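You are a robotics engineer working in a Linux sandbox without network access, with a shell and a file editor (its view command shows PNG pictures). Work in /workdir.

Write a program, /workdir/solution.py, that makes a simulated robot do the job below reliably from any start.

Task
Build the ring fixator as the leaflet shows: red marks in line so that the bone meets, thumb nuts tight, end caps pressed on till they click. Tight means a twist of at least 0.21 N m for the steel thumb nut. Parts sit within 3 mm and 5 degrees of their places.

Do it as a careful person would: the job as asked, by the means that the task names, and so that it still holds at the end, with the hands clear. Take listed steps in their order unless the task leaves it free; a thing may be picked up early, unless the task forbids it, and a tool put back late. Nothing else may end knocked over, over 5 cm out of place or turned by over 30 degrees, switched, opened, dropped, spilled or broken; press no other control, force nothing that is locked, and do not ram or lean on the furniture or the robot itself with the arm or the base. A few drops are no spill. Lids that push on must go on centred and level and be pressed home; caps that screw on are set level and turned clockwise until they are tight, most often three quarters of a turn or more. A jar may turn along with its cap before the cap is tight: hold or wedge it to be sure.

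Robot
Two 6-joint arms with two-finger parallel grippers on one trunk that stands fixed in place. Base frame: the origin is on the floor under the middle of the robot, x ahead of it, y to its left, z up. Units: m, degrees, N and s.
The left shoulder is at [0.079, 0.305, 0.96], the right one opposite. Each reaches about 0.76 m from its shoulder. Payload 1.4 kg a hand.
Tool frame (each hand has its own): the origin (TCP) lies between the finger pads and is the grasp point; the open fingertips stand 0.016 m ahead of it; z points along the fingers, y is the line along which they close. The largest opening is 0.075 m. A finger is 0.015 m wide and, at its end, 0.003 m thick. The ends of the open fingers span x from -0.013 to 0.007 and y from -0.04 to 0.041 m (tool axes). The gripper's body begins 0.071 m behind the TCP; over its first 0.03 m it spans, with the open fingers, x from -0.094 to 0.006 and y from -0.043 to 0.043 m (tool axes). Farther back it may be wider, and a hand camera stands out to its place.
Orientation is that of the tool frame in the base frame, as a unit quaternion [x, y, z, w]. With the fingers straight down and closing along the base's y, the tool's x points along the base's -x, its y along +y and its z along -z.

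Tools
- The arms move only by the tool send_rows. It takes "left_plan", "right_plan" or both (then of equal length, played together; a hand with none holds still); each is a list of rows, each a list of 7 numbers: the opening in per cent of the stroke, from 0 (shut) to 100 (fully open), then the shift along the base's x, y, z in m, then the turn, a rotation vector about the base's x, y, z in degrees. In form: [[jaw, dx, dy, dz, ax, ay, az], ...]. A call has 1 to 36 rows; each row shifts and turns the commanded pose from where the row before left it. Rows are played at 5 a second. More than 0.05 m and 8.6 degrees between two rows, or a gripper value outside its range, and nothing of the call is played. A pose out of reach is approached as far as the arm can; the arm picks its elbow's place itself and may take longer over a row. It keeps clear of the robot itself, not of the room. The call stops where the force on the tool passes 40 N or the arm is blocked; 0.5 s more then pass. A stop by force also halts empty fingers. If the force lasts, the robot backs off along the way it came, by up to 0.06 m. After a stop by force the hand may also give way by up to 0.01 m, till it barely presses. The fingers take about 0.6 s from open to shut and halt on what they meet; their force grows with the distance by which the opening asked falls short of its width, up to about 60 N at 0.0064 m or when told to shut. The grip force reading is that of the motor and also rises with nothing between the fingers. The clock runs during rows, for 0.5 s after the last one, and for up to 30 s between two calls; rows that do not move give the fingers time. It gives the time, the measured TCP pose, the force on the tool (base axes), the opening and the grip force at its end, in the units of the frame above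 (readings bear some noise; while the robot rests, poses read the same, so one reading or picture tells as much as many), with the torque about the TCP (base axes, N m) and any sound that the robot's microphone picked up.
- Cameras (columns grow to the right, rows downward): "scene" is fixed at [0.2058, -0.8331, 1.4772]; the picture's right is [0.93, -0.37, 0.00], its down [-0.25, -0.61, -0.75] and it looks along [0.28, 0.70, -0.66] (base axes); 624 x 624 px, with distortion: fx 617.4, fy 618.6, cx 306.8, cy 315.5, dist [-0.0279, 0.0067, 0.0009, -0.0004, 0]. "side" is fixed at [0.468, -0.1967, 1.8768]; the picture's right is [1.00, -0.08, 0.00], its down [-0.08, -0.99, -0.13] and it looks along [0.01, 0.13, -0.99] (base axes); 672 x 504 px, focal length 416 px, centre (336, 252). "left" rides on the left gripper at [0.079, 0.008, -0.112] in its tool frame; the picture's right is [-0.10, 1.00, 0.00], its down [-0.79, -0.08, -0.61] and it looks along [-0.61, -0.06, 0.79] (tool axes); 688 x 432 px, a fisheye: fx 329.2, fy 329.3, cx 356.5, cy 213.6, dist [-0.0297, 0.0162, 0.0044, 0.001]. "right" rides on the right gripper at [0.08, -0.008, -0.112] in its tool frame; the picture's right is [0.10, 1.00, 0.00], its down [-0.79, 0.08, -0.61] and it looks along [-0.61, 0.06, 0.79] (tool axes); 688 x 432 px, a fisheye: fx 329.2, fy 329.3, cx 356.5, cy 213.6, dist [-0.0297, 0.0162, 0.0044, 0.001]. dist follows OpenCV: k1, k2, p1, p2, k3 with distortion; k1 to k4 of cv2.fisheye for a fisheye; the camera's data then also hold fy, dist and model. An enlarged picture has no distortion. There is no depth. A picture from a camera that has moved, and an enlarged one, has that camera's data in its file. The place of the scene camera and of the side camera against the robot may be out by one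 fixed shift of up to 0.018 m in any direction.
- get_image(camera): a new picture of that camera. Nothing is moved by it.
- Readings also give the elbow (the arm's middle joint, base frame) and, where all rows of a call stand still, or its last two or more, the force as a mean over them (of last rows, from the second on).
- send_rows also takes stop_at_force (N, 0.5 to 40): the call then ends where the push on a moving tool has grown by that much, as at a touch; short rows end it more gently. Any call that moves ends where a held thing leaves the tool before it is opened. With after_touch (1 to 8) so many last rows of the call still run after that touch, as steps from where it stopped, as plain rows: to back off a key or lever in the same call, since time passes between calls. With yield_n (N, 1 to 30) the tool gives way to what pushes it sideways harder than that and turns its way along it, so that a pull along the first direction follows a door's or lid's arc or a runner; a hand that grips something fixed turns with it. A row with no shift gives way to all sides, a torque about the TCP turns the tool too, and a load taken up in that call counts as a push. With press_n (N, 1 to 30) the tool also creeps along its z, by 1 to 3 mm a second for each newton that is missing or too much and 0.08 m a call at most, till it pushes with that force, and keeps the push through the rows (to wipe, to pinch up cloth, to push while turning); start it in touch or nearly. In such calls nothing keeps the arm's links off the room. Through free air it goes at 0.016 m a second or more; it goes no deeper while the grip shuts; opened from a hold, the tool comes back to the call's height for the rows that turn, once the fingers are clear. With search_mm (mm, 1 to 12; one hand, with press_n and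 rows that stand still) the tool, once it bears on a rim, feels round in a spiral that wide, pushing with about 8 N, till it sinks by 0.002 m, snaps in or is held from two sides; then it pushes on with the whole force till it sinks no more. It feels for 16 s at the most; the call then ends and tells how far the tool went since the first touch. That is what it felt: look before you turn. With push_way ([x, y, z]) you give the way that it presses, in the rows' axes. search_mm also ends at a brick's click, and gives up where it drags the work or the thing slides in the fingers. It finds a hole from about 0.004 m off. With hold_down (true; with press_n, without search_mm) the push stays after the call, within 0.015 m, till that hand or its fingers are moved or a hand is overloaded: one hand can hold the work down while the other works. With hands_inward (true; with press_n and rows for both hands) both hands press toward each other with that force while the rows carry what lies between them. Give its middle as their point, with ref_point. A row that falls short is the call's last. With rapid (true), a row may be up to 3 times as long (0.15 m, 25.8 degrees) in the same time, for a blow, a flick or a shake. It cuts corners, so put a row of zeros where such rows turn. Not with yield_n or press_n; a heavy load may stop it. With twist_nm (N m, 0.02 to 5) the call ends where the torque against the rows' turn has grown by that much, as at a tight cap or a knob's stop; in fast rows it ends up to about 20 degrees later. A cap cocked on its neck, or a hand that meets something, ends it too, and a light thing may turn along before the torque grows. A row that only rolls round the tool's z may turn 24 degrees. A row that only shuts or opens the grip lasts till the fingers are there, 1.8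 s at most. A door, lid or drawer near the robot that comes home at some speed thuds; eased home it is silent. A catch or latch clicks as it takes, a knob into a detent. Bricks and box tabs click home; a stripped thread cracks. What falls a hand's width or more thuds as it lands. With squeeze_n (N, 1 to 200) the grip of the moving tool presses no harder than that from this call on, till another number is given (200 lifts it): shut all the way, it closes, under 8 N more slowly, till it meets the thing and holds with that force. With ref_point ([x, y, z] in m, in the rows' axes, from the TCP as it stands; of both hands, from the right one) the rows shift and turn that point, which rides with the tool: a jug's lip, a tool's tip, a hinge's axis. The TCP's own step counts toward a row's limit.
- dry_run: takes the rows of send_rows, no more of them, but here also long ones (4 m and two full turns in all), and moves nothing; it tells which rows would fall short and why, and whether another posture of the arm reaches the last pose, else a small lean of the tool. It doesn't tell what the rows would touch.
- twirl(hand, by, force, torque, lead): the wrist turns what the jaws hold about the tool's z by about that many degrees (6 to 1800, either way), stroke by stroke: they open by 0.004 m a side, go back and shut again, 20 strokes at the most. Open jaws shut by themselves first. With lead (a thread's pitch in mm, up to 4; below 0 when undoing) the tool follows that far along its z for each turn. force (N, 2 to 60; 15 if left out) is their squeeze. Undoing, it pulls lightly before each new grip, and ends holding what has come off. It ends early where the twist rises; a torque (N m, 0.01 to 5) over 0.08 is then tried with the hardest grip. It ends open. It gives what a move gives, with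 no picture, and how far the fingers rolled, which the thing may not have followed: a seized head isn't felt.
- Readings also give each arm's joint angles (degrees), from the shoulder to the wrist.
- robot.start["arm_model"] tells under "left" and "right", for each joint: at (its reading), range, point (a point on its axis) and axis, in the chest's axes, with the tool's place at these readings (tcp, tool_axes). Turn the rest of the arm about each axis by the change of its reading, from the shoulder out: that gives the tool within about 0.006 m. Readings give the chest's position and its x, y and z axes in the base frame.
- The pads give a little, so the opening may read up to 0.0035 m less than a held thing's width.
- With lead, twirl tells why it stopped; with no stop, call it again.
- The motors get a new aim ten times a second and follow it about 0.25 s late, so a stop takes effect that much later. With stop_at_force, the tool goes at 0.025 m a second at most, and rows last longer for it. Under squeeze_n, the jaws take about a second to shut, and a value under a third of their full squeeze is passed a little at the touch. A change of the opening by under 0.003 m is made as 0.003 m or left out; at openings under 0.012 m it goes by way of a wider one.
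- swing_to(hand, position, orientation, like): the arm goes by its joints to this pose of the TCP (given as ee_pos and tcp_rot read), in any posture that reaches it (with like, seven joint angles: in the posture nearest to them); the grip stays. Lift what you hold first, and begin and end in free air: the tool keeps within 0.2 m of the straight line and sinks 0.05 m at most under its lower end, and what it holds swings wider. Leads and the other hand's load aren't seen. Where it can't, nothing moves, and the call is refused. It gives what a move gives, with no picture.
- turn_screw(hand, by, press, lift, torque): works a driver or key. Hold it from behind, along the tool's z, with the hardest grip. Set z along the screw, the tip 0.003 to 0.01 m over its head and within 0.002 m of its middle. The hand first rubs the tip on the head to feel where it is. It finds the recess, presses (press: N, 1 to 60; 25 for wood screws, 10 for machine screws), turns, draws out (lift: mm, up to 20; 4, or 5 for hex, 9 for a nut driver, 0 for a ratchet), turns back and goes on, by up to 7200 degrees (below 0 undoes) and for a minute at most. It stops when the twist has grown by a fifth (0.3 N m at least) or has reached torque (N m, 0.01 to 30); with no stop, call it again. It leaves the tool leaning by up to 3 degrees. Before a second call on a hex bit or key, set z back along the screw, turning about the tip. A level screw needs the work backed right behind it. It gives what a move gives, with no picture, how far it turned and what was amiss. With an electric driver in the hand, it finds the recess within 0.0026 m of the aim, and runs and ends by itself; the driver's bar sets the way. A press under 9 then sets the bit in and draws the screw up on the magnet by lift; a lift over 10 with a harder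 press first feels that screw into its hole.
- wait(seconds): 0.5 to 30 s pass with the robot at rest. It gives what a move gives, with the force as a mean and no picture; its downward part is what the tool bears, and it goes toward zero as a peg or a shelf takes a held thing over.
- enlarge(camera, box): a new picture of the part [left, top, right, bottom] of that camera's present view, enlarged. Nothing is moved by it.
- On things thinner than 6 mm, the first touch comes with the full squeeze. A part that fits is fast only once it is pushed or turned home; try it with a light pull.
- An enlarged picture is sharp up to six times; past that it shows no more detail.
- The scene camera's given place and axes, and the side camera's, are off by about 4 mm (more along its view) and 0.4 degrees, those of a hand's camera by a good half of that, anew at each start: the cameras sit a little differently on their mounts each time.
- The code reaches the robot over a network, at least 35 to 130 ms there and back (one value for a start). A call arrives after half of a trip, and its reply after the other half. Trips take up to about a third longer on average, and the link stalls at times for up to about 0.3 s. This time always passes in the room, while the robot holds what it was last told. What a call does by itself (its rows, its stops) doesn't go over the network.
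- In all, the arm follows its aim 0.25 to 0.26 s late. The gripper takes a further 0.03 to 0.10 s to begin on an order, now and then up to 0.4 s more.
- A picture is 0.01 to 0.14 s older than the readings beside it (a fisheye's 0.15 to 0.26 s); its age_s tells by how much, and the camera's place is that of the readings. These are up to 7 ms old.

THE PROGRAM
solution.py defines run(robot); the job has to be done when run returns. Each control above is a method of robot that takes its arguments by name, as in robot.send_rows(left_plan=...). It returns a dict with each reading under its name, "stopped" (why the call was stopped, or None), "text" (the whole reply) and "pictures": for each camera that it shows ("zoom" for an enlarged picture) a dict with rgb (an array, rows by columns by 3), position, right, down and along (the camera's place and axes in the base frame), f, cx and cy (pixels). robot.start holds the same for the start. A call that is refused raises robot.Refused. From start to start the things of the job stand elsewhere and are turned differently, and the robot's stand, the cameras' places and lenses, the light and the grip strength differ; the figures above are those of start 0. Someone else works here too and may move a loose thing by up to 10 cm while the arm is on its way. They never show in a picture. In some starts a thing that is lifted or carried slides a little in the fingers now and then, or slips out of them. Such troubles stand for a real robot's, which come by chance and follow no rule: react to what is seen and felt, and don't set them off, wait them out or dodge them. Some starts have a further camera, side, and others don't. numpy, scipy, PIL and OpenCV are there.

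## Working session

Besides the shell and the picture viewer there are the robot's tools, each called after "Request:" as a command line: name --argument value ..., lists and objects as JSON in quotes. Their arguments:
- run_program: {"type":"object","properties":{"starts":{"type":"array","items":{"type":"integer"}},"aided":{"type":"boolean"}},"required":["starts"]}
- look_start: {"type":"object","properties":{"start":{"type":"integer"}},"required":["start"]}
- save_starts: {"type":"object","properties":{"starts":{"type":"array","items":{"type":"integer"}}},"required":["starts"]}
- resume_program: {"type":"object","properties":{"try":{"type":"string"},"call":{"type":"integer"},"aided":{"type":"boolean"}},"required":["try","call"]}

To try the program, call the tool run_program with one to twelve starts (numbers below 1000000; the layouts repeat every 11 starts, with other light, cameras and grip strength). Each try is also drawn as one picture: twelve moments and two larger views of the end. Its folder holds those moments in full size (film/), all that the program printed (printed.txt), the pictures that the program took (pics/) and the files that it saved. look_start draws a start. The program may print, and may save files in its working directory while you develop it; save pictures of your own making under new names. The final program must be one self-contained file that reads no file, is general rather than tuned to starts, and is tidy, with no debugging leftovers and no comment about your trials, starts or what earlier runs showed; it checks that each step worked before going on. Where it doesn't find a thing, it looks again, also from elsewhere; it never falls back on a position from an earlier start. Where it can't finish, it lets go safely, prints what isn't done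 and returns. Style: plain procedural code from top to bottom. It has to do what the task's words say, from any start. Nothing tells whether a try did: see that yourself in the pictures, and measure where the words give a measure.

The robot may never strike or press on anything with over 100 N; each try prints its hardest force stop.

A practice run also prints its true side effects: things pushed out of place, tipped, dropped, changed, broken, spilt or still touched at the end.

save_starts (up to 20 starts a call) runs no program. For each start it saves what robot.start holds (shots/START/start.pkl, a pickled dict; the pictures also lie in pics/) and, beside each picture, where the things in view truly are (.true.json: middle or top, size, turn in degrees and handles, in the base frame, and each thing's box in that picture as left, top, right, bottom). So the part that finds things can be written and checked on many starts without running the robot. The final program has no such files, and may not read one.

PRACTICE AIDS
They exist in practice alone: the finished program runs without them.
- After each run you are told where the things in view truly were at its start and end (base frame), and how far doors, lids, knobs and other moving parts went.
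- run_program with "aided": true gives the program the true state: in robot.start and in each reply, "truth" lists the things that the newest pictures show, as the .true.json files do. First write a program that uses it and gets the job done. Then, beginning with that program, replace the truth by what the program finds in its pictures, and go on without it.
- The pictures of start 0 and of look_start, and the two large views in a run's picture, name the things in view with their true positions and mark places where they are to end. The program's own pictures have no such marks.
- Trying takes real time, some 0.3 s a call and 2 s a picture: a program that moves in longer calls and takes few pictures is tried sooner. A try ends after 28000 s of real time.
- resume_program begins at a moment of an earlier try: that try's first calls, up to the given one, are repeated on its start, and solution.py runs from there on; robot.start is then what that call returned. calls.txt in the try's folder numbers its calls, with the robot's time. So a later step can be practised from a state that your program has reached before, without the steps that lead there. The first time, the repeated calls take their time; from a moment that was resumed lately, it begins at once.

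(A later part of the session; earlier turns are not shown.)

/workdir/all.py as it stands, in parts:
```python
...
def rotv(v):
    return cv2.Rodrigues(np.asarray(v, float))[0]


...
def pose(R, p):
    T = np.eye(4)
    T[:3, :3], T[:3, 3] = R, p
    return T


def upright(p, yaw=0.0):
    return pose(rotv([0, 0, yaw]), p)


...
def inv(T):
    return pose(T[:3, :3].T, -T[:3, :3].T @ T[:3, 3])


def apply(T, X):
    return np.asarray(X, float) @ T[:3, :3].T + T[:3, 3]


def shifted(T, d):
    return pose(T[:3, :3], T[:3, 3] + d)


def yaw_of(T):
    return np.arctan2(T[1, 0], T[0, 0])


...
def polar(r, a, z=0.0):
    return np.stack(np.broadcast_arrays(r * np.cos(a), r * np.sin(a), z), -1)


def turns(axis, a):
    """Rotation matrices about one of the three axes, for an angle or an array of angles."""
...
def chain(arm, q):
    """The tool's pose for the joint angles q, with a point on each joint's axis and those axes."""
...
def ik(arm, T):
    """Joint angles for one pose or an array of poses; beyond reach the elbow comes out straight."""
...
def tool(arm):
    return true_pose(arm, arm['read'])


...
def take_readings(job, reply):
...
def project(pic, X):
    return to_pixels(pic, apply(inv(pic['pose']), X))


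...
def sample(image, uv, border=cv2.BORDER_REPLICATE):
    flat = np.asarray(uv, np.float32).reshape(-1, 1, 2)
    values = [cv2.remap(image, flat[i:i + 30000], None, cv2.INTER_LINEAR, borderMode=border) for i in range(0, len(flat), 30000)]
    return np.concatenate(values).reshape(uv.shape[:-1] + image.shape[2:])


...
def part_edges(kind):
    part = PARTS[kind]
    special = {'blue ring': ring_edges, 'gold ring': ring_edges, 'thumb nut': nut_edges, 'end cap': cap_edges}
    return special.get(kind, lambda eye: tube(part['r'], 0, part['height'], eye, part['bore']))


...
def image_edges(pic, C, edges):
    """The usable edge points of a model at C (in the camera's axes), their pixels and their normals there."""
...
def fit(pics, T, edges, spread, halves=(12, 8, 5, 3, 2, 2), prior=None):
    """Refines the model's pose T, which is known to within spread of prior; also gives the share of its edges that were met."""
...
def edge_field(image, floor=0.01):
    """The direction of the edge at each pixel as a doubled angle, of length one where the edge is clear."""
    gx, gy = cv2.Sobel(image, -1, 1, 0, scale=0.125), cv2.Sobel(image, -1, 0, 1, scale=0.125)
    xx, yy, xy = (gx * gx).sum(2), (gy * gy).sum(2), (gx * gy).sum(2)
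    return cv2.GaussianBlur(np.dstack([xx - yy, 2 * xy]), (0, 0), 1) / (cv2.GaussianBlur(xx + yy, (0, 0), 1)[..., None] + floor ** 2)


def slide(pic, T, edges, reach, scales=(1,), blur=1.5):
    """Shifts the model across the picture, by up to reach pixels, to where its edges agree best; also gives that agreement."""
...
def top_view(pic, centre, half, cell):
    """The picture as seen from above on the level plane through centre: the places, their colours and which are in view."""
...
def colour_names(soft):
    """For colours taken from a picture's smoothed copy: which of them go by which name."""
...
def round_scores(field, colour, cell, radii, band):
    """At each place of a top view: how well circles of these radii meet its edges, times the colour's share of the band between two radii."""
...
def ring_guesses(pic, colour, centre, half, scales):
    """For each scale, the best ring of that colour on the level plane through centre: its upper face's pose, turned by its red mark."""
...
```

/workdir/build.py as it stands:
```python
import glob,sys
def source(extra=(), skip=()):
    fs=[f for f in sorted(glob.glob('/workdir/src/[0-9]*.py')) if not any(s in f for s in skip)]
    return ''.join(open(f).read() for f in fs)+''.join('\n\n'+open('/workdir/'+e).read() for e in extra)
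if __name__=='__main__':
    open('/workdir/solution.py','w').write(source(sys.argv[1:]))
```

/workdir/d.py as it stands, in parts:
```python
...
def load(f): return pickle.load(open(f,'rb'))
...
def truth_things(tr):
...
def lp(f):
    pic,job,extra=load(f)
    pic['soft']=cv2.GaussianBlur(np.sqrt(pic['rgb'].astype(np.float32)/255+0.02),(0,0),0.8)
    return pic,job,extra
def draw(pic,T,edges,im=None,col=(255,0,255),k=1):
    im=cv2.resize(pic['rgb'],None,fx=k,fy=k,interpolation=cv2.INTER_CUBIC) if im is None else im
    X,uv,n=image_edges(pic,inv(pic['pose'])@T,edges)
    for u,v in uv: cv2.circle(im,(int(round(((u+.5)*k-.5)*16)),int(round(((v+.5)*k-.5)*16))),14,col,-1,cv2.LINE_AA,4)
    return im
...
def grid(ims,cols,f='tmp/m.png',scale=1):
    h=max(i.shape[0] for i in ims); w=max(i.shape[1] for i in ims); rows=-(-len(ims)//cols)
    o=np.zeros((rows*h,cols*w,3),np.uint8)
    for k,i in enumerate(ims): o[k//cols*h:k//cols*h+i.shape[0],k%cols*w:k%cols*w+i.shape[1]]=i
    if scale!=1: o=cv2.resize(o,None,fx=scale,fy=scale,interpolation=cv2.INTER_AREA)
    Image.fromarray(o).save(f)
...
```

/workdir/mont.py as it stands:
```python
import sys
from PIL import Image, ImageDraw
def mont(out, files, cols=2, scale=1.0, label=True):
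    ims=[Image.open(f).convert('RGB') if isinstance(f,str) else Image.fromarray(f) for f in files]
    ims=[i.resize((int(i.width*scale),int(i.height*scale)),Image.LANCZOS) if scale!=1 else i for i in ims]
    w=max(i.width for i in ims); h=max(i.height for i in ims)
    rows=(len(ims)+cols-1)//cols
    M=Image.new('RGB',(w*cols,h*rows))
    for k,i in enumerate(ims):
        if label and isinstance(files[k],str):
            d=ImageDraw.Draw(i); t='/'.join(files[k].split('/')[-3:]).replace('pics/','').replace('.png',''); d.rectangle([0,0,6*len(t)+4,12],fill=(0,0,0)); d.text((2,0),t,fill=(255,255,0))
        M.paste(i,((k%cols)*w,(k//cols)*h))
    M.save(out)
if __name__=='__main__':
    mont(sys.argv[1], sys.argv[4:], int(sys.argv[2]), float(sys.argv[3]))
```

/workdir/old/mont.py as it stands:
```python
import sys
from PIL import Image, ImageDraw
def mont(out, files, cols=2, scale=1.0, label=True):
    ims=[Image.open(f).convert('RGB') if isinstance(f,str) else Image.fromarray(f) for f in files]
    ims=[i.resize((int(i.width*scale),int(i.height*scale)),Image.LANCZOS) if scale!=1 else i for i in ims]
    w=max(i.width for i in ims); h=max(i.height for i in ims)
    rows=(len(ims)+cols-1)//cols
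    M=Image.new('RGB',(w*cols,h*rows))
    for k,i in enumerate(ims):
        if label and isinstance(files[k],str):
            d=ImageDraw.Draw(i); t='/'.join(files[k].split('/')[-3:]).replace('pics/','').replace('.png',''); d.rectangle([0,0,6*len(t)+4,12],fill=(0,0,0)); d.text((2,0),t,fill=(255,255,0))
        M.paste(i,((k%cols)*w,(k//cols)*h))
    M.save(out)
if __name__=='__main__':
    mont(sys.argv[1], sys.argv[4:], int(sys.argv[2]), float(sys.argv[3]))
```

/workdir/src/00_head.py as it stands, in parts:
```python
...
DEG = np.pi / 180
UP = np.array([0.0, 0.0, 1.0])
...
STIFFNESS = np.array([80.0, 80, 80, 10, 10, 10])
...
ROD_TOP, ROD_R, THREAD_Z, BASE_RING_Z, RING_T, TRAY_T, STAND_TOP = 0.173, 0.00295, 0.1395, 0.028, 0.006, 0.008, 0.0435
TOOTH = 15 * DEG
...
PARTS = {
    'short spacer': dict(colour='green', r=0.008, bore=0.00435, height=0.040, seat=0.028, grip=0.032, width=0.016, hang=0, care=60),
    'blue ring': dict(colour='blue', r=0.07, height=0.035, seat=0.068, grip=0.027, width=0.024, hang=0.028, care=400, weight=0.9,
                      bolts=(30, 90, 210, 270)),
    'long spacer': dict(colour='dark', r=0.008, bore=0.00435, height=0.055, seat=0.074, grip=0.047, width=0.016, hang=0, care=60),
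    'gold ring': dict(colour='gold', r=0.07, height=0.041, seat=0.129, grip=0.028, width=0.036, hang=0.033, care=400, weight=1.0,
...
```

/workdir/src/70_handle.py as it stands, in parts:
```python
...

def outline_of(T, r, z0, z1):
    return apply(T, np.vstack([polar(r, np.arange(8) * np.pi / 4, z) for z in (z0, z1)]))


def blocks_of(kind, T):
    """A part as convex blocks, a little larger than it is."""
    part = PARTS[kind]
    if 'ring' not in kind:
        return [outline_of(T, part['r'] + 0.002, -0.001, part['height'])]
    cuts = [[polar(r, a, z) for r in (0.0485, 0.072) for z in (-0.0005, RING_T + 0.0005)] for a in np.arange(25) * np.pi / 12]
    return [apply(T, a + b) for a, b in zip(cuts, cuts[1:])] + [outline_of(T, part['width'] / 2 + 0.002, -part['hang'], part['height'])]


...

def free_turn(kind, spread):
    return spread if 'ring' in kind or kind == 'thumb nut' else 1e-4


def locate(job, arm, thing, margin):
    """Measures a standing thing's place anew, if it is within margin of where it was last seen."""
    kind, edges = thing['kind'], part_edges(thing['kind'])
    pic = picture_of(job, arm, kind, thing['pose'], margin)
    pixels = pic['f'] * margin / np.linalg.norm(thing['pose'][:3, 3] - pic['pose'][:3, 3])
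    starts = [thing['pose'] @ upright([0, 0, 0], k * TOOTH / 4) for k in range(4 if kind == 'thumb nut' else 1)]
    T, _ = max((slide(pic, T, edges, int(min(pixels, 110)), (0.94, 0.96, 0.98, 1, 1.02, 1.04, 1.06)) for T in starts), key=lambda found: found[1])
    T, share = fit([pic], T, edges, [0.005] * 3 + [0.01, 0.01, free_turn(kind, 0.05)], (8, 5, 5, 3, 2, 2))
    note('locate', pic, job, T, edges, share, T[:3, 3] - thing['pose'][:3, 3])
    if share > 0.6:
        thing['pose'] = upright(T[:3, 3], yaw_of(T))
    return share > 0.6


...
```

```bash
cd /workdir; cat > src/66_survey.py <<'EOF'


# ---------------------------------------------------------------- finding the parts

def outline_of(T, r, z0, z1):
    return apply(T, np.vstack([polar(r, np.arange(8) * np.pi / 4, z) for z in (z0, z1)]))


def free_turn(kind, spread):
    return spread if 'ring' in kind or kind == 'thumb nut' else 1e-4


def colour_share(pic, kind, T):
    """How much of what should be a small part's body has its colour."""
    part = PARTS[kind]
    X = np.vstack([polar((part['r'] + part['bore']) / 2, np.arange(12) * np.pi / 6, part['height'] - 0.003 * (kind == 'end cap')),
                   UP * np.linspace(0.003, max(0.003, part['height'] - 0.02), 12)[:, None]][:1 if part['colour'] == 'pale' else 2])
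    return colour_names(sample(pic['soft'], project(pic, apply(T, X))))[part['colour']].mean()


def in_full_view(pic, edges, T):
    return len(image_edges(pic, inv(pic['pose']) @ T, edges)[0]) / len(edges(apply(inv(T), pic['pose'][:3, 3]))[0])


def standing_guesses(job, pic, kind, centre, half):
    """Places at which a small part of this kind may be standing."""
    part, cell = PARTS[kind], 0.0008
    top = part['height'] - 0.003 * (kind == 'end cap')
    X, view, seen = top_view(pic, np.r_[centre[:2], job['table'] + TRAY_T + top], half, cell)
    field = edge_field(view, 0.012) * cv2.erode(np.uint8(seen), np.ones((5, 5)))[..., None]
    radii = (part['r'], part['bore']) if part['bore'] else (part['r'],)
    scores = round_scores(field, colour_names(view)[part['colour']] & seen, cell, radii, (part['bore'] + 0.001, part['r'] - 0.001))
    peaks = (scores == cv2.dilate(scores, np.ones((15, 15)))) & (scores > 0.15)
    return [upright(p - UP * top) for p in X[peaks][np.argsort(-scores[peaks])[:8]]]


def match(pic, kind, T, pixels, spread):
    """Lays a part's model on the picture near T: its pose there, and the share of its edges that are met."""
    edges = part_edges(kind)
    starts = [T @ upright([0, 0, 0], k * TOOTH / 4) for k in range(4 if kind == 'thumb nut' else 1)]
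    scales = 1 + np.linspace(-1, 1, 7) * min(0.06, 2 * spread / np.linalg.norm(T[:3, 3] - pic['pose'][:3, 3]))
    T, _ = max((slide(pic, T, edges, int(min(pixels, 110)), scales) for T in starts), key=lambda found: found[1])
    return fit([pic], T, edges, [spread] * 3 + [0.01, 0.01, free_turn(kind, 0.05)], (8, 5, 5, 3, 2, 2))


def spot(job, pic, centre, half):
    """The loose parts that stand within half of centre in this picture."""
    found = []
    for kind, part in PARTS.items():
        if 'ring' in kind:
            top = np.r_[centre[:2], job['table'] + STAND_TOP + RING_T]
            guesses = [shifted(T, -UP * RING_T) for T in ring_guesses(pic, part['colour'], top, half + 0.07, (1, 0.9))]
        else:
            guesses = standing_guesses(job, pic, kind, centre, half)
        for T in guesses:
            T, share = match(pic, kind, T, 12, 0.003)
            share *= min(1, in_full_view(pic, part_edges(kind), T) / (0.7 if 'ring' in kind else 0.95))
            if share > 0.5 and ('ring' in kind or colour_share(pic, kind, T) > 0.6):
                found.append(dict(kind=kind, pose=upright(T[:3, 3], yaw_of(T)), share=share, placed=False, rod=None))
    return found
EOF
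python3 - <<'EOF'
p='/workdir/src/70_handle.py'; s=open(p).read()
a=s.index("def outline_of"); b=s.index("def blocks_of"); s=s[:a]+s[b:]
a=s.index("def free_turn"); b=s.index("def locate"); s=s[:a]+s[b:]
open(p,'w').write(s)
EOF
cat > t36.py <<'EOF'
from d import *
import sys
def truth_of(run):
    seen={}
    for n,name,kw,r in load(run+'/log.pkl'):
        for t in r.get('truth',[]): seen[(t['name'],tuple(round(c,2) for c in t['centre']))]=t
    L=list(seen.values())
    B,things=truth_things([t for t in L if t['name'] not in('steel thumb nut','end cap')]+[t for t in L if t['name'] in('steel thumb nut','end cap')][:0])
    _,more=truth_things([t for t in L if t['name'] in('steel thumb nut','end cap')]); things+=more
    C=[t['pose'][:3,3] for t in things if t['kind']=='collar']
    for k in('thumb nut','end cap'):
        K=[t for t in more if t['kind']==k]
        if len(K)==2:
            P=[t['pose'][:3,3] for t in K]; d=P[1]-P[0]
            c=np.mean(C,0); cand=[P[1]+d,P[0]-d]; p=min(cand,key=lambda p:np.linalg.norm(p-c))
            things.append(dict(kind=k,pose=upright(p)))
    return B,things
if __name__=='__main__':
  rows=[]
  for run in sys.argv[1:]:
    B,things=truth_of(run); hits={}
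    for f in sorted(glob.glob(run+'/p_[lr]0?.pkl')+glob.glob(run+'/p_[lr]1?.pkl')):
        pic,job,ex=lp(f); M=job['base']@inv(B); t0=time.time()
        F=spot(job,pic,ex['centre'],0.16); dt=time.time()-t0
        for t in F:
            ds=[np.linalg.norm((apply(M,u['pose'][:3,3])-t['pose'][:3,3])) if u['kind']==t['kind'] else 9 for u in things]; i=int(np.argmin(ds))
            ok=ds[i]<0.012
            rows.append((t['kind'],ok,t['share'],ds[i],f,t['pose'][:3,3]))
            if ok: hits.setdefault(i,[]).append(round(t['share'],2))
    print(run,round(dt,2),'missing',[u['kind'] for i,u in enumerate(things) if max(hits.get(i,[0]))<0.7])
  for k in PARTS:
    T=np.array([r[2:4] for r in rows if r[0]==k and r[1]]); F=sorted([r for r in rows if r[0]==k and not r[1]],key=lambda r:-r[2])
    print(k,len(T),'share pct',np.percentile(T[:,0],[0,5,25,50]).round(2),'err mm',(np.percentile(T[:,1],[50,95,100])*1000).round(1),'false',len(F),[(round(r[2],2),r[4][5:],r[5].round(3)) for r in F[:4]])
EOF
time python3 t36.py runs/025_start{22,23,26,28,32}
```

```text
runs/025_start22 1.28 missing []
runs/025_start23 1.34 missing []
runs/025_start26 1.37 missing []
runs/025_start28 1.42 missing []
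runs/025_start32 1.5 missing []
short spacer 79 share pct [0.53 0.56 0.74 0.91] err mm [4.9 8.4 9. ] false 0 []
blue ring 14 share pct [0.94 0.95 0.95 0.96] err mm [4.8 5.9 6.1] false 1 [(np.float64(0.54), '025_start26/p_l11.pkl', array([0.687, 0.215, 0.764]))]
long spacer 75 share pct [0.5  0.56 0.87 0.92] err mm [ 5.3  8.7 10. ] false 11 [(np.float64(0.79), '025_start28/p_l03.pkl', array([0.535, 0.59 , 0.739])), (np.float64(0.63), '025_start26/p_r03.pkl', array([ 0.28 , -0.441,  0.752])), (np.float64(0.61), '025_start32/p_r13.pkl', array([ 0.285, -0.236,  0.74 ])), (np.float64(0.58), '025_start26/p_l01.pkl', array([0.682, 0.188, 0.747]))]
gold ring 18 share pct [0.88 0.89 0.91 0.92] err mm [2.4 3.  3.1] false 2 [(np.float64(0.56), '025_start26/p_r01.pkl', array([ 0.679, -0.205,  0.766])), (np.float64(0.54), '025_start28/p_r10.pkl', array([0.554, 0.077, 0.765]))]
collar 71 share pct [0.53 0.75 0.82 0.85] err mm [ 3.5 10.3 11.3] false 64 [(np.float64(0.86), '025_start22/p_r10.pkl', array([ 0.484, -0.429,  0.759])), (np.float64(0.85), '025_start28/p_r13.pkl', array([ 0.514, -0.157,  0.757])), (np.float64(0.85), '025_start28/p_r03.pkl', array([ 0.514, -0.161,  0.757])), (np.float64(0.84), '025_start32/p_r13.pkl', array([ 0.515, -0.148,  0.759]))]
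thumb nut 49 share pct [0.68 0.78 0.83 0.86] err mm [3.4 5.6 6.7] false 23 [(np.float64(0.61), '025_start28/p_r11.pkl', array([0.756, 0.176, 0.75 ])), (np.float64(0.6), '025_start23/p_l01.pkl', array([0.738, 0.389, 0.749])), (np.float64(0.6), '025_start28/p_r01.pkl', array([0.751, 0.181, 0.75 ])), (np.float64(0.59), '025_start23/p_l01.pkl', array([0.717, 0.411, 0.747]))]
end cap 70 share pct [0.52 0.89 0.92 0.93] err mm [4.  8.8 9.6] false 1 [(np.float64(0.54), '025_start22/p_r11.pkl', array([ 0.535, -0.35 ,  0.747]))]
real	1m56.103s
user	1m54.624s
sys	0m1.466s
```

```bash
cd /workdir; cat > t37.py <<'EOF'
from t36 import *
ims=[]
for f in sys.argv[1:]:
    pic,job,ex=lp(f); im=pic['rgb'].copy()
    for t in spot(job,pic,ex['centre'],0.16):
        draw(pic,t['pose'],part_edges(t['kind']),im,(255,0,255) if t['share']>0.7 else (0,255,255))
        u,v=project(pic,t['pose'][:3,3]); cv2.putText(im,'%s %.2f'%(t['kind'][:5],t['share']),(int(u)+15,int(v)),0,0.45,(255,255,0),1,cv2.LINE_AA)
    ims.append(im)
grid(ims,2)
EOF
python3 t37.py runs/025_start22/p_r10.pkl runs/025_start28/p_r13.pkl runs/025_start28/p_l03.pkl runs/025_start28/p_r11.pkl
```

```text
(no output)
```

View /workdir/tmp/m.png

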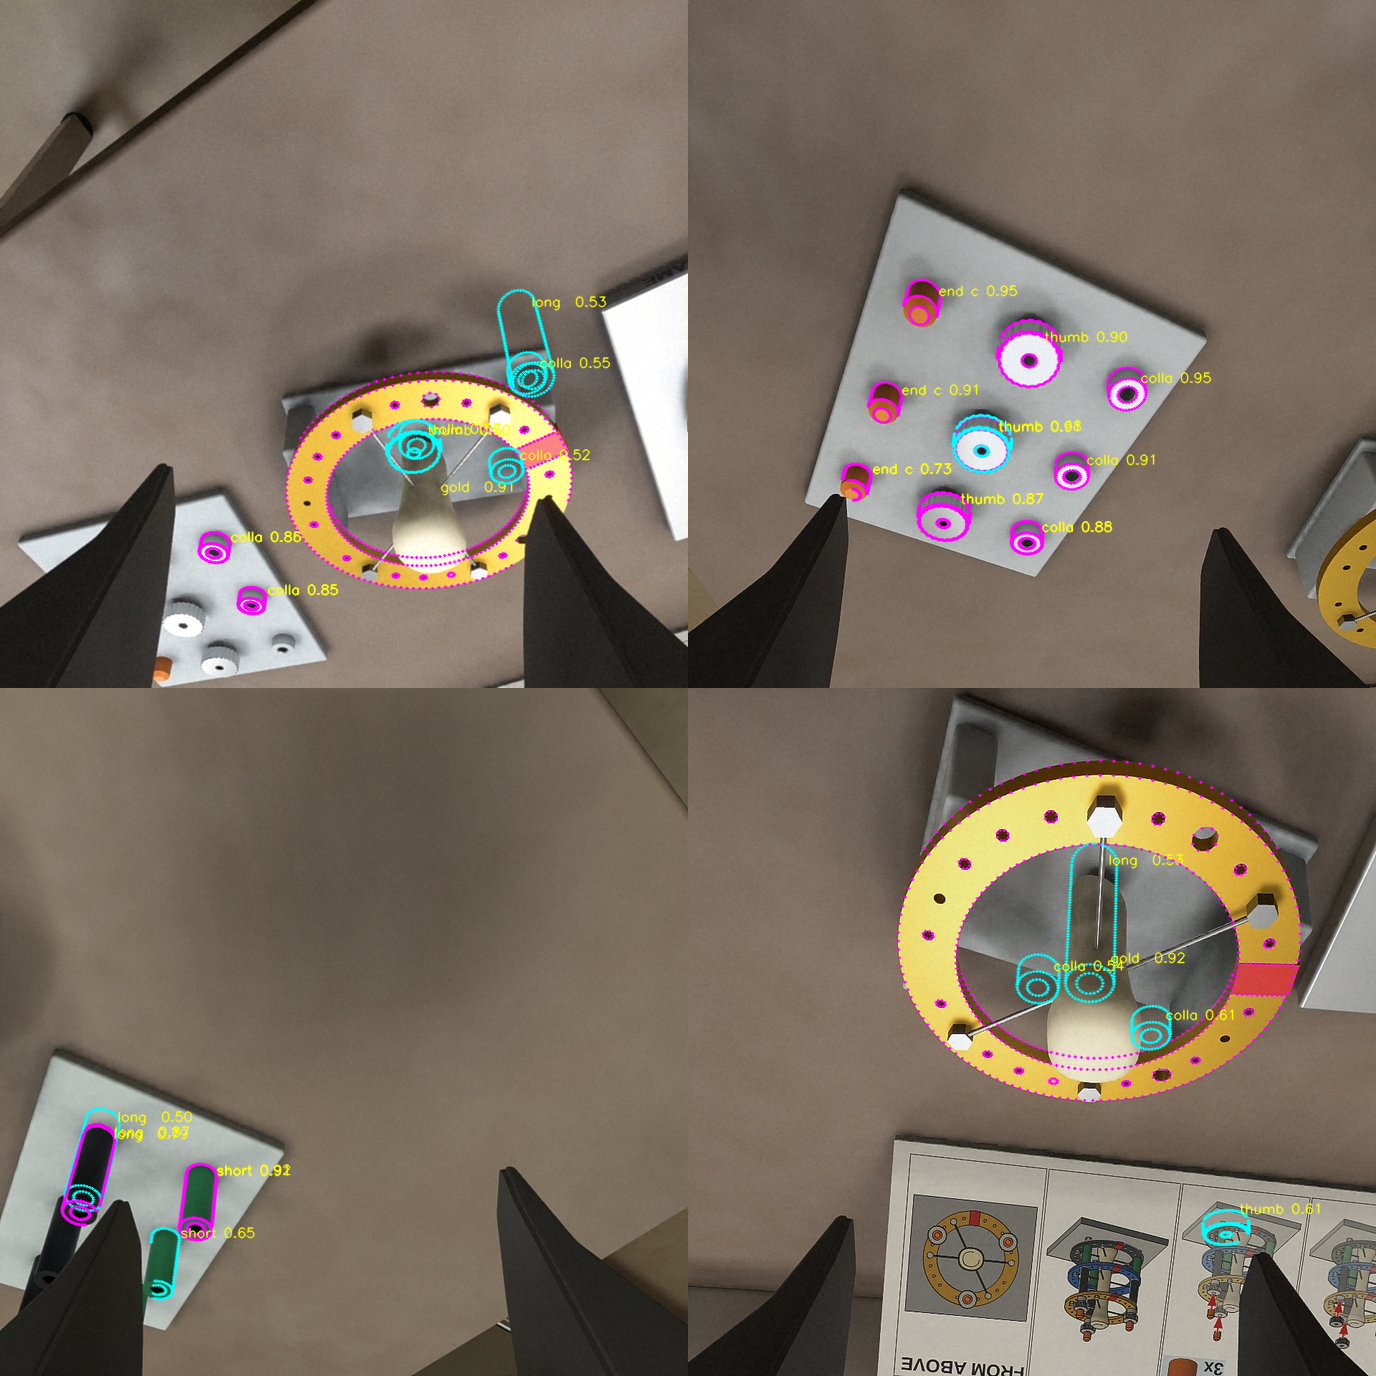

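```bash
cd /workdir; cat e14.py; cat > t38.py <<'EOF'
from d import *
job=load('runs/020_start7/ck_s16.pkl')[1]; n0=load('runs/020_start7/ck_s16.pkl')[0]
for a in job['arms'].values(): a['weight']=0
arm=job['arms']['right']
for run in ('021','022'):
    job=load('runs/020_start7/ck_s16.pkl')[1]; arm=job['arms']['right']; print(run)
    for n,name,kw,rep in load('runs/%s_start7/log.pkl'%run):
        if name!='send_rows': continue
        for row in kw.get('right_plan',[]):
            A=arm['aim']; arm['aim']=pose(rotv(np.array(row[4:])*DEG)@A[:3,:3],A[:3,3]+row[1:4])
        take_readings(job,rep)
        q=ik(arm,arm['read']); dq=ik(arm,arm['aim'])-q-arm['trim']; T,pts,ax=chain(arm,q)
        J=np.c_[np.cross(ax,job['mouth'][:3,3]-pts),ax]; w=np.linalg.solve(J,STIFFNESS*dq)
        print(n,len(kw['right_plan']),'head %.0f'%(yaw_of(tool(arm)@pose(turns(1,35*DEG-np.pi),np.zeros(3)))/DEG),'op %.1f'%(arm['opening']*1e3),'Tq',arm['torque'],'F',arm['force'],'defl',w.round(2),rep['right_grip_force'])
EOF
python3 t38.py | cut -c1-190
```

```text
def run(robot):
    job = restore(robot, '/workdir/runs/020_start7/ck_s16.pkl'); L, R = job['arms']['left'], job['arms']['right']
    try:
        kind = 'thumb nut'; part = PARTS[kind]; rod = 2; arm = R; tilt = 35 * DEG
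        t = apply(job['base'], RODS[rod] + UP * 0.165)
        mouth = job['mouth']; z = -0.029; h0 = 96 * DEG
        p = mouth[:3, 3] + UP * (z + 0.008)
        print(settle(job, arm, grip_pose(p, h0, tilt)))
        head = lambda: yaw_of(tool(arm) @ pose(turns(1, tilt - np.pi), np.zeros(3))) / DEG
        def tooth():
            pic = picture_of(job, arm, kind, shifted(mouth, UP * z), 0.004); edges = part_edges(kind)
            pic['covered'][:] = 0
            cover(pic, [apply(pic['tool'], b) for b in gripper_blocks(arm['opening'] - 0.003)[:-1]])
            T, share = max((fit([pic], slide(pic, shifted(mouth, UP * z) @ upright([0, 0, 0], k * TOOTH / 4), edges, 60)[0], edges, [0.003] * 3 + [0.02, 0.02, 0.05], (5, 3, 2, 2)) for k in range(4)), key=lambda f: f[1])
            H = inv(pic['tool']) @ T
            return 'tooth in hand %.1f share %.2f nut in hand %s' % ((yaw_of(T) / DEG - head()) % 15, share, mm(apply(H, UP * part['grip'])))
        set_jaw(job, arm, 0, 1, squeeze_n=200)
        print(tooth())
        last = 96
        for a in list(range(68, -44, -4)):
            r = play(job, arm, [command(arm, grip_pose(p, b * DEG, tilt), -UP * 1.0) for b in np.linspace(last, a, int((last - a) / 8) + 2)[1:]] + [command(arm, grip_pose(p, a * DEG, tilt), -UP * 1.0)] * 4)
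            last = a
            print(a, 'head %.1f' % head(), mm(apply(tool(arm), GRIP_POINT) - p), st(arm), r['right_grip_force'], tooth() if a % 12 == 0 else '')
            if r['stopped']: break
        
    except Exception: traceback.print_exc()
    save_log()
021
509 1 head 96 op 26.9 Tq [ 0.01 -0.06 -0.03] F [-0.4  0.6 -0.4] defl [ 7.43  1.57  2.4  -0.76  1.71  1.07] 50.2
511 8 head 67 op 26.9 Tq [-0.01 -0.21  0.02] F [-1.1 -0.6  2.1] defl [-2.95  0.65 -1.66 -0.03 -0.63 -0.49] 50.1
512 5 head 63 op 26.9 Tq [-0.05 -0.06  0.02] F [ 0.1 -1.3  1.9] defl [ 0.43  1.19 -0.52 -0.35  0.18 -0.06] 50.1
513 5 head 61 op 26.9 Tq [ 0.07 -0.03  0.09] F [-0.8 -1.2  0.5] defl [ 0.83  1.38 -0.32 -0.42  0.28 -0.06] 49.6
515 5 head 58 op 26.9 Tq [-0.02 -0.03  0.07] F [-0.6  0.1  1.4] defl [ 0.12  1.21 -0.42 -0.35  0.13 -0.12] 49.7
516 5 head 55 op 26.9 Tq [ 0.02 -0.02  0.07] F [-0.2 -0.8  0.8] defl [ 0.87  1.7  -0.12 -0.48  0.32 -0.11] 49.8
517 5 head 52 op 26.9 Tq [-0.04  0.01  0.13] F [ 0.7 -0.2  2.3] defl [-0.02  1.7  -0.35 -0.43  0.13 -0.2 ] 49.7
518 5 head 49 op 26.9 Tq [ 0.02 -0.06  0.12] F [-1.  -0.7  1.9] defl [ 0.2   1.22 -0.41 -0.32  0.17 -0.16] 49.8
520 5 head 46 op 26.9 Tq [ 0.03 -0.09  0.17] F [-0.7 -0.1  1.2] defl [-1.69  0.87 -1.17 -0.13 -0.3  -0.33] 49.9
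521 5 head 43 op 26.9 Tq [-0.04 -0.07  0.13] F [0.6 0.9 0.7] defl [ 0.17  1.9  -0.41 -0.43  0.18 -0.26] 50.2
522 5 head 40 op 26.9 Tq [-0.07 -0.11  0.14] F [ 0.  -0.2  0.7] defl [-1.12  1.64 -0.87 -0.3  -0.12 -0.38] 50.3
523 5 head 37 op 26.9 Tq [-0.05 -0.09  0.17] F [-0.5 -0.4  1.5] defl [-1.23  1.51 -0.94 -0.26 -0.15 -0.38] 49.6
525 5 head 34 op 26.9 Tq [-0.06 -0.08  0.2 ] F [-0.1 -0.4  2.9] defl [ 0.29  2.25 -0.37 -0.47  0.23 -0.36] 50.1
526 5 head 32 op 26.9 Tq [-0.13 -0.09  0.2 ] F [0.3 0.7 2.3] defl [ 0.08  2.55 -0.41 -0.49  0.2  -0.45] 50.4
527 5 head 29 op 26.9 Tq [-0.08 -0.08  0.22] F [0.4 0.  0.6] defl [ 2.18  2.86  0.44 -0.62  0.78 -0.36] 50.0
528 5 head 26 op 26.7 Tq [-0.15 -0.04  0.22] F [-0.6  0.  -0.4] defl [ 1.92  3.07  0.55 -0.65  0.77 -0.43] 50.1
530 5 head 22 op 26.4 Tq [-0.14 -0.12  0.07] F [-0.1  1.1 -0.4] defl [ 2.47  1.95  0.94 -0.48  0.95 -0.21] 49.5
531 5 head 19 op 26.2 Tq [-0.11 -0.13  0.12] F [0.  0.1 0.9] defl [ 3.05  2.77  1.15 -0.6   1.12 -0.35] 50.4
532 5 head 17 op 26.1 Tq [-0.16  0.    0.21] F [ 0.7 -1.1  0.9] defl [ 3.46  3.48  1.26 -0.73  1.23 -0.47] 49.4
533 5 head 14 op 26.1 Tq [-0.08 -0.05  0.21] F [-0.4 -0.5  0.5] defl [ 2.66  3.29  1.03 -0.66  1.04 -0.52] 49.6
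535 5 head 11 op 26.1 Tq [-0.14 -0.08  0.33] F [ 0.4 -0.6  0.2] defl [ 5.59  5.15  2.26 -1.04  1.88 -0.72] 49.2
536 5 head 8 op 26.1 Tq [-0.07  0.    0.3 ] F [ 0.5 -0.7  0.8] defl [ 3.79  4.11  1.46 -0.79  1.38 -0.66] 49.6
537 5 head 5 op 26.2 Tq [-0.08  0.04  0.34] F [ 1.  -1.2 -0.7] defl [ 2.64  4.09  1.1  -0.75  1.1  -0.74] 50.1
538 5 head 2 op 26.2 Tq [-0.2   0.12  0.31] F [0.9 0.4 0.1] defl [ 3.53  5.03  1.44 -0.91  1.37 -0.91] 50.3
540 5 head -2 op 26.2 Tq [-0.1   0.15  0.42] F [1.  0.  0.1] defl [ 2.4   4.18  0.95 -0.7   1.07 -0.88] 49.8
542 5 head -5 op 26.4 Tq [-0.22  0.12  0.39] F [-0.4  0.5  1. ] defl [ 5.18  6.21  2.09 -1.08  1.87 -1.19] 50.2
544 5 head -10 op 26.7 Tq [-0.12  0.11  0.35] F [ 0.7 -1.2  1.3] defl [ 1.14  2.57 -0.09 -0.38  0.59 -0.68] 50.0
546 5 head -14 op 26.9 Tq [-0.18  0.13  0.31] F [-0.2 -0.4  1. ] defl [ 1.38  2.91 -0.03 -0.45  0.64 -0.76] 50.2
548 5 head -18 op 26.9 Tq [-0.11  0.07  0.29] F [ 0.6 -0.2  0.4] defl [ 4.52  5.17  0.96 -0.93  1.43 -1.05] 49.7
550 5 head -23 op 26.7 Tq [ 0.   -0.02  0.18] F [-0.3 -0.9  0.8] defl [ 3.95  3.97  0.45 -0.73  1.17 -0.81] 49.8
552 5 head -27 op 26.2 Tq [-0.13  0.06  0.03] F [-0.7  0.2  0. ] defl [ 1.84  1.8  -0.42 -0.35  0.54 -0.4 ] 49.8
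554 5 head -31 op 26.1 Tq [0.04 0.06 0.21] F [-0.3 -0.8  1.2] defl [ 0.16  0.86 -0.9  -0.14  0.14 -0.35] 50.0
556 5 head -34 op 26.2 Tq [-0.12  0.24  0.23] F [-0.4  0.2 -0.1] defl [ 2.79  3.33  0.35 -0.56  0.94 -0.96] 50.2
022
509 6 head 96 op 38.7 Tq [ 0.   -0.01  0.01] F [ 0.  -0.5  0.6] defl [-0.36  0.53 -0.96 -0.1  -0.05  0.06] 0.0
510 7 head 96 op 38.7 Tq [ 0.    0.02 -0.01] F [ 0.8  0.1 -0.1] defl [-2.28  0.52 -0.86 -0.09 -0.47 -0.22] 0.1
511 1 head 96 op 26.9 Tq [ 0.04 -0.28 -0.03] F [-0.7 -0.6  0.5] defl [-3.24  0.54 -0.99 -0.07 -0.65 -0.33] 49.6
513 8 head 69 op 26.9 Tq [ 0.01 -0.11  0.08] F [-0.3 -0.5  3.5] defl [-4.99  0.46 -2.24  0.06 -1.05 -0.62] 50.5
514 5 head 65 op 26.9 Tq [-0.04 -0.02  0.01] F [ 0.3 -0.4  2.1] defl [-1.55  1.52 -1.09 -0.36 -0.25 -0.25] 50.0
515 5 head 61 op 26.9 Tq [ 0.04 -0.13  0.05] F [-0.7 -1.2  2.7] defl [-4.77  0.45 -2.26  0.09 -1.   -0.59] 50.4
517 5 head 57 op 26.9 Tq [ 0.   -0.04  0.07] F [-0.4  0.   2.8] defl [-5.15  0.09 -2.39  0.17 -1.1  -0.54] 50.1
518 5 head 53 op 26.9 Tq [0.04 0.07 0.07] F [ 0.9 -1.4  2.3] defl [-0.66  1.43 -0.83 -0.35 -0.04 -0.17] 50.2
519 5 head 49 op 26.9 Tq [ 0.08 -0.01  0.12] F [-0.7 -1.7  3.8] defl [-3.09  0.93 -1.65 -0.1  -0.6  -0.42] 50.0
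521 5 head 45 op 26.9 Tq [ 0.09 -0.01  0.09] F [ 0.8 -1.3  3.1] defl [ 0.01  2.06 -0.55 -0.48  0.15 -0.23] 50.1
522 5 head 41 op 26.9 Tq [0.06 0.05 0.1 ] F [ 1.3 -0.8  1.4] defl [-0.46  1.73 -0.83 -0.36  0.03 -0.29] 49.8
523 5 head 37 op 26.9 Tq [-0.02 -0.15  0.18] F [-0.8 -1.4  1.9] defl [ 1.99  2.9   0.17 -0.69  0.66 -0.25] 50.3
525 5 head 34 op 26.9 Tq [-0.04 -0.1   0.21] F [ 0.2 -0.6  1.2] defl [ 1.51  2.85 -0.05 -0.6   0.57 -0.37] 49.9
526 5 head 30 op 26.9 Tq [-0.08 -0.07  0.24] F [ 1.6 -0.3 -0.3] defl [-0.12  2.29 -0.49 -0.42  0.2  -0.46] 50.7
527 5 head 25 op 26.7 Tq [-0.06 -0.05  0.24] F [1.  0.2 0.8] defl [ 2.56  2.59  0.54 -0.58  0.9  -0.29] 49.7
529 5 head 22 op 26.6 Tq [0.06 0.03 0.21] F [ 0.7 -1.4  0.7] defl [ 3.21  3.77  0.81 -0.83  1.09 -0.42] 50.0
530 5 head 17 op 26.4 Tq [0.22 0.12 0.3 ] F [-0.3 -1.5 -0.4] defl [ 5.21  4.86  1.78 -1.07  1.68 -0.5 ] 49.8
531 5 head 14 op 26.4 Tq [0.11 0.09 0.31] F [ 0.2 -0.3  1. ] defl [ 3.15  4.11  1.24 -0.83  1.22 -0.6 ] 49.6
533 5 head 10 op 26.2 Tq [-0.1   0.01  0.29] F [1.  0.5 0.8] defl [ 5.23  5.96  2.15 -1.17  1.82 -0.84] 49.6
534 5 head 6 op 26.2 Tq [-0.19 -0.02  0.3 ] F [ 1.1 -0.4 -0.3] defl [ 4.66  5.83  2.09 -1.09  1.74 -0.93] 49.9
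535 5 head 3 op 26.2 Tq [-0.24  0.16  0.33] F [ 2.1 -0.1 -0.2] defl [ 1.93  4.45  1.16 -0.78  1.04 -0.88] 50.0
537 5 head -1 op 26.4 Tq [-0.21  0.16  0.39] F [ 2.4 -0.1  0.3] defl [ 4.84  6.33  2.48 -1.11  1.91 -1.16] 49.8
538 5 head -5 op 26.6 Tq [-0.15  0.14  0.41] F [ 2.3 -1.8 -0.4] defl [ 3.21  5.52  1.79 -0.94  1.46 -1.1 ] 49.6
539 5 head -10 op 26.6 Tq [-0.15  0.13  0.38] F [ 1.7 -0.9 -0.3] defl [ 2.72  5.05  1.41 -0.86  1.27 -1.01] 50.2
541 5 head -14 op 26.9 Tq [-0.06  0.04  0.28] F [ 0.7 -0.6 -0.5] defl [ 3.36  4.37  1.28 -0.72  1.34 -0.92] 50.4
542 5 head -18 op 26.9 Tq [-0.14  0.11  0.24] F [ 0.7 -0.4  0.6] defl [ 1.66  3.19  0.38 -0.51  0.82 -0.78] 49.3
543 5 head -23 op 26.7 Tq [-0.08  0.1   0.18] F [-0.2 -1.   0.5] defl [ 1.71  2.74  0.31 -0.46  0.77 -0.62] 50.1
545 5 head -27 op 26.6 Tq [-0.1   0.09  0.15] F [ 1.  -1.3  0. ] defl [-0.74  0.69 -0.78 -0.08  0.07 -0.28] 50.3
546 5 head -31 op 26.4 Tq [ 0.15 -0.03  0.28] F [ 1.7 -1.4  0.8] defl [-2.   -0.38 -0.98  0.14 -0.2  -0.12] 50.4
547 5 head -34 op 26.2 Tq [-0.1   0.18  0.31] F [ 2.5 -1.4  0. ] defl [ 1.69  3.69  0.72 -0.56  0.89 -0.93] 49.8
549 5 head -38 op 26.6 Tq [-0.01  0.19  0.39] F [ 1.1 -1.6  1.6] defl [ 1.38  3.45  0.62 -0.5   0.82 -0.96] 50.0
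```

```bash
cd /workdir; python3 - <<'EOF'
import pickle,glob,numpy as np
np.set_printoptions(precision=3,suppress=True)
for run in sorted(glob.glob('runs/024_*')):
    try: L=pickle.load(open(run+'/log.pkl','rb'))
    except: continue
    for h in('left','right'):
        R=[r for n,name,kw,r in L if name=='send_rows' and h+'_plan' in kw]
        if len(R)>5: print(run,h,len(R),'F sd',np.std([r[h+'_force'] for r in R],0),'max',np.abs([r[h+'_force'] for r in R]).max(),'Tq sd',np.std([r[h+'_torque'] for r in R],0),'max z',np.abs([r[h+'_torque'][2] for r in R]).max())
EOF
```

```text
runs/024_start23 left 7 F sd [0.832 0.78  0.479] max 2.1 Tq sd [0.013 0.022 0.026] max z 0.06
runs/024_start25 left 17 F sd [0.896 0.538 0.705] max 1.8 Tq sd [0.017 0.022 0.023] max z 0.05
runs/024_start25 right 19 F sd [0.728 0.585 0.568] max 2.0 Tq sd [0.022 0.022 0.022] max z 0.04
runs/024_start26 left 17 F sd [0.773 0.63  0.625] max 1.5 Tq sd [0.021 0.021 0.015] max z 0.04
runs/024_start26 right 16 F sd [0.617 0.83  0.702] max 1.8 Tq sd [0.016 0.018 0.027] max z 0.07
runs/024_start27 left 15 F sd [0.669 0.719 0.517] max 1.5 Tq sd [0.024 0.016 0.029] max z 0.08
runs/024_start27 right 17 F sd [0.975 0.624 0.655] max 2.7 Tq sd [0.025 0.014 0.022] max z 0.05
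runs/024_start28 left 21 F sd [0.995 0.729 0.721] max 2.5 Tq sd [0.017 0.014 0.02 ] max z 0.05
runs/024_start29 left 19 F sd [0.947 0.682 0.684] max 1.8 Tq sd [0.018 0.023 0.022] max z 0.05
runs/024_start29 right 19 F sd [0.765 0.454 0.513] max 1.9 Tq sd [0.02  0.018 0.018] max z 0.05
runs/024_start30 left 19 F sd [0.768 0.684 0.741] max 1.8 Tq sd [0.027 0.016 0.02 ] max z 0.04
runs/024_start31 left 17 F sd [0.822 0.551 0.637] max 2.1 Tq sd [0.018 0.023 0.018] max z 0.04
runs/024_start31 right 17 F sd [0.624 0.761 0.6  ] max 2.0 Tq sd [0.02  0.019 0.021] max z 0.04
runs/024_start32 left 19 F sd [1.067 0.691 0.58 ] max 3.1 Tq sd [0.022 0.02  0.013] max z 0.03
```

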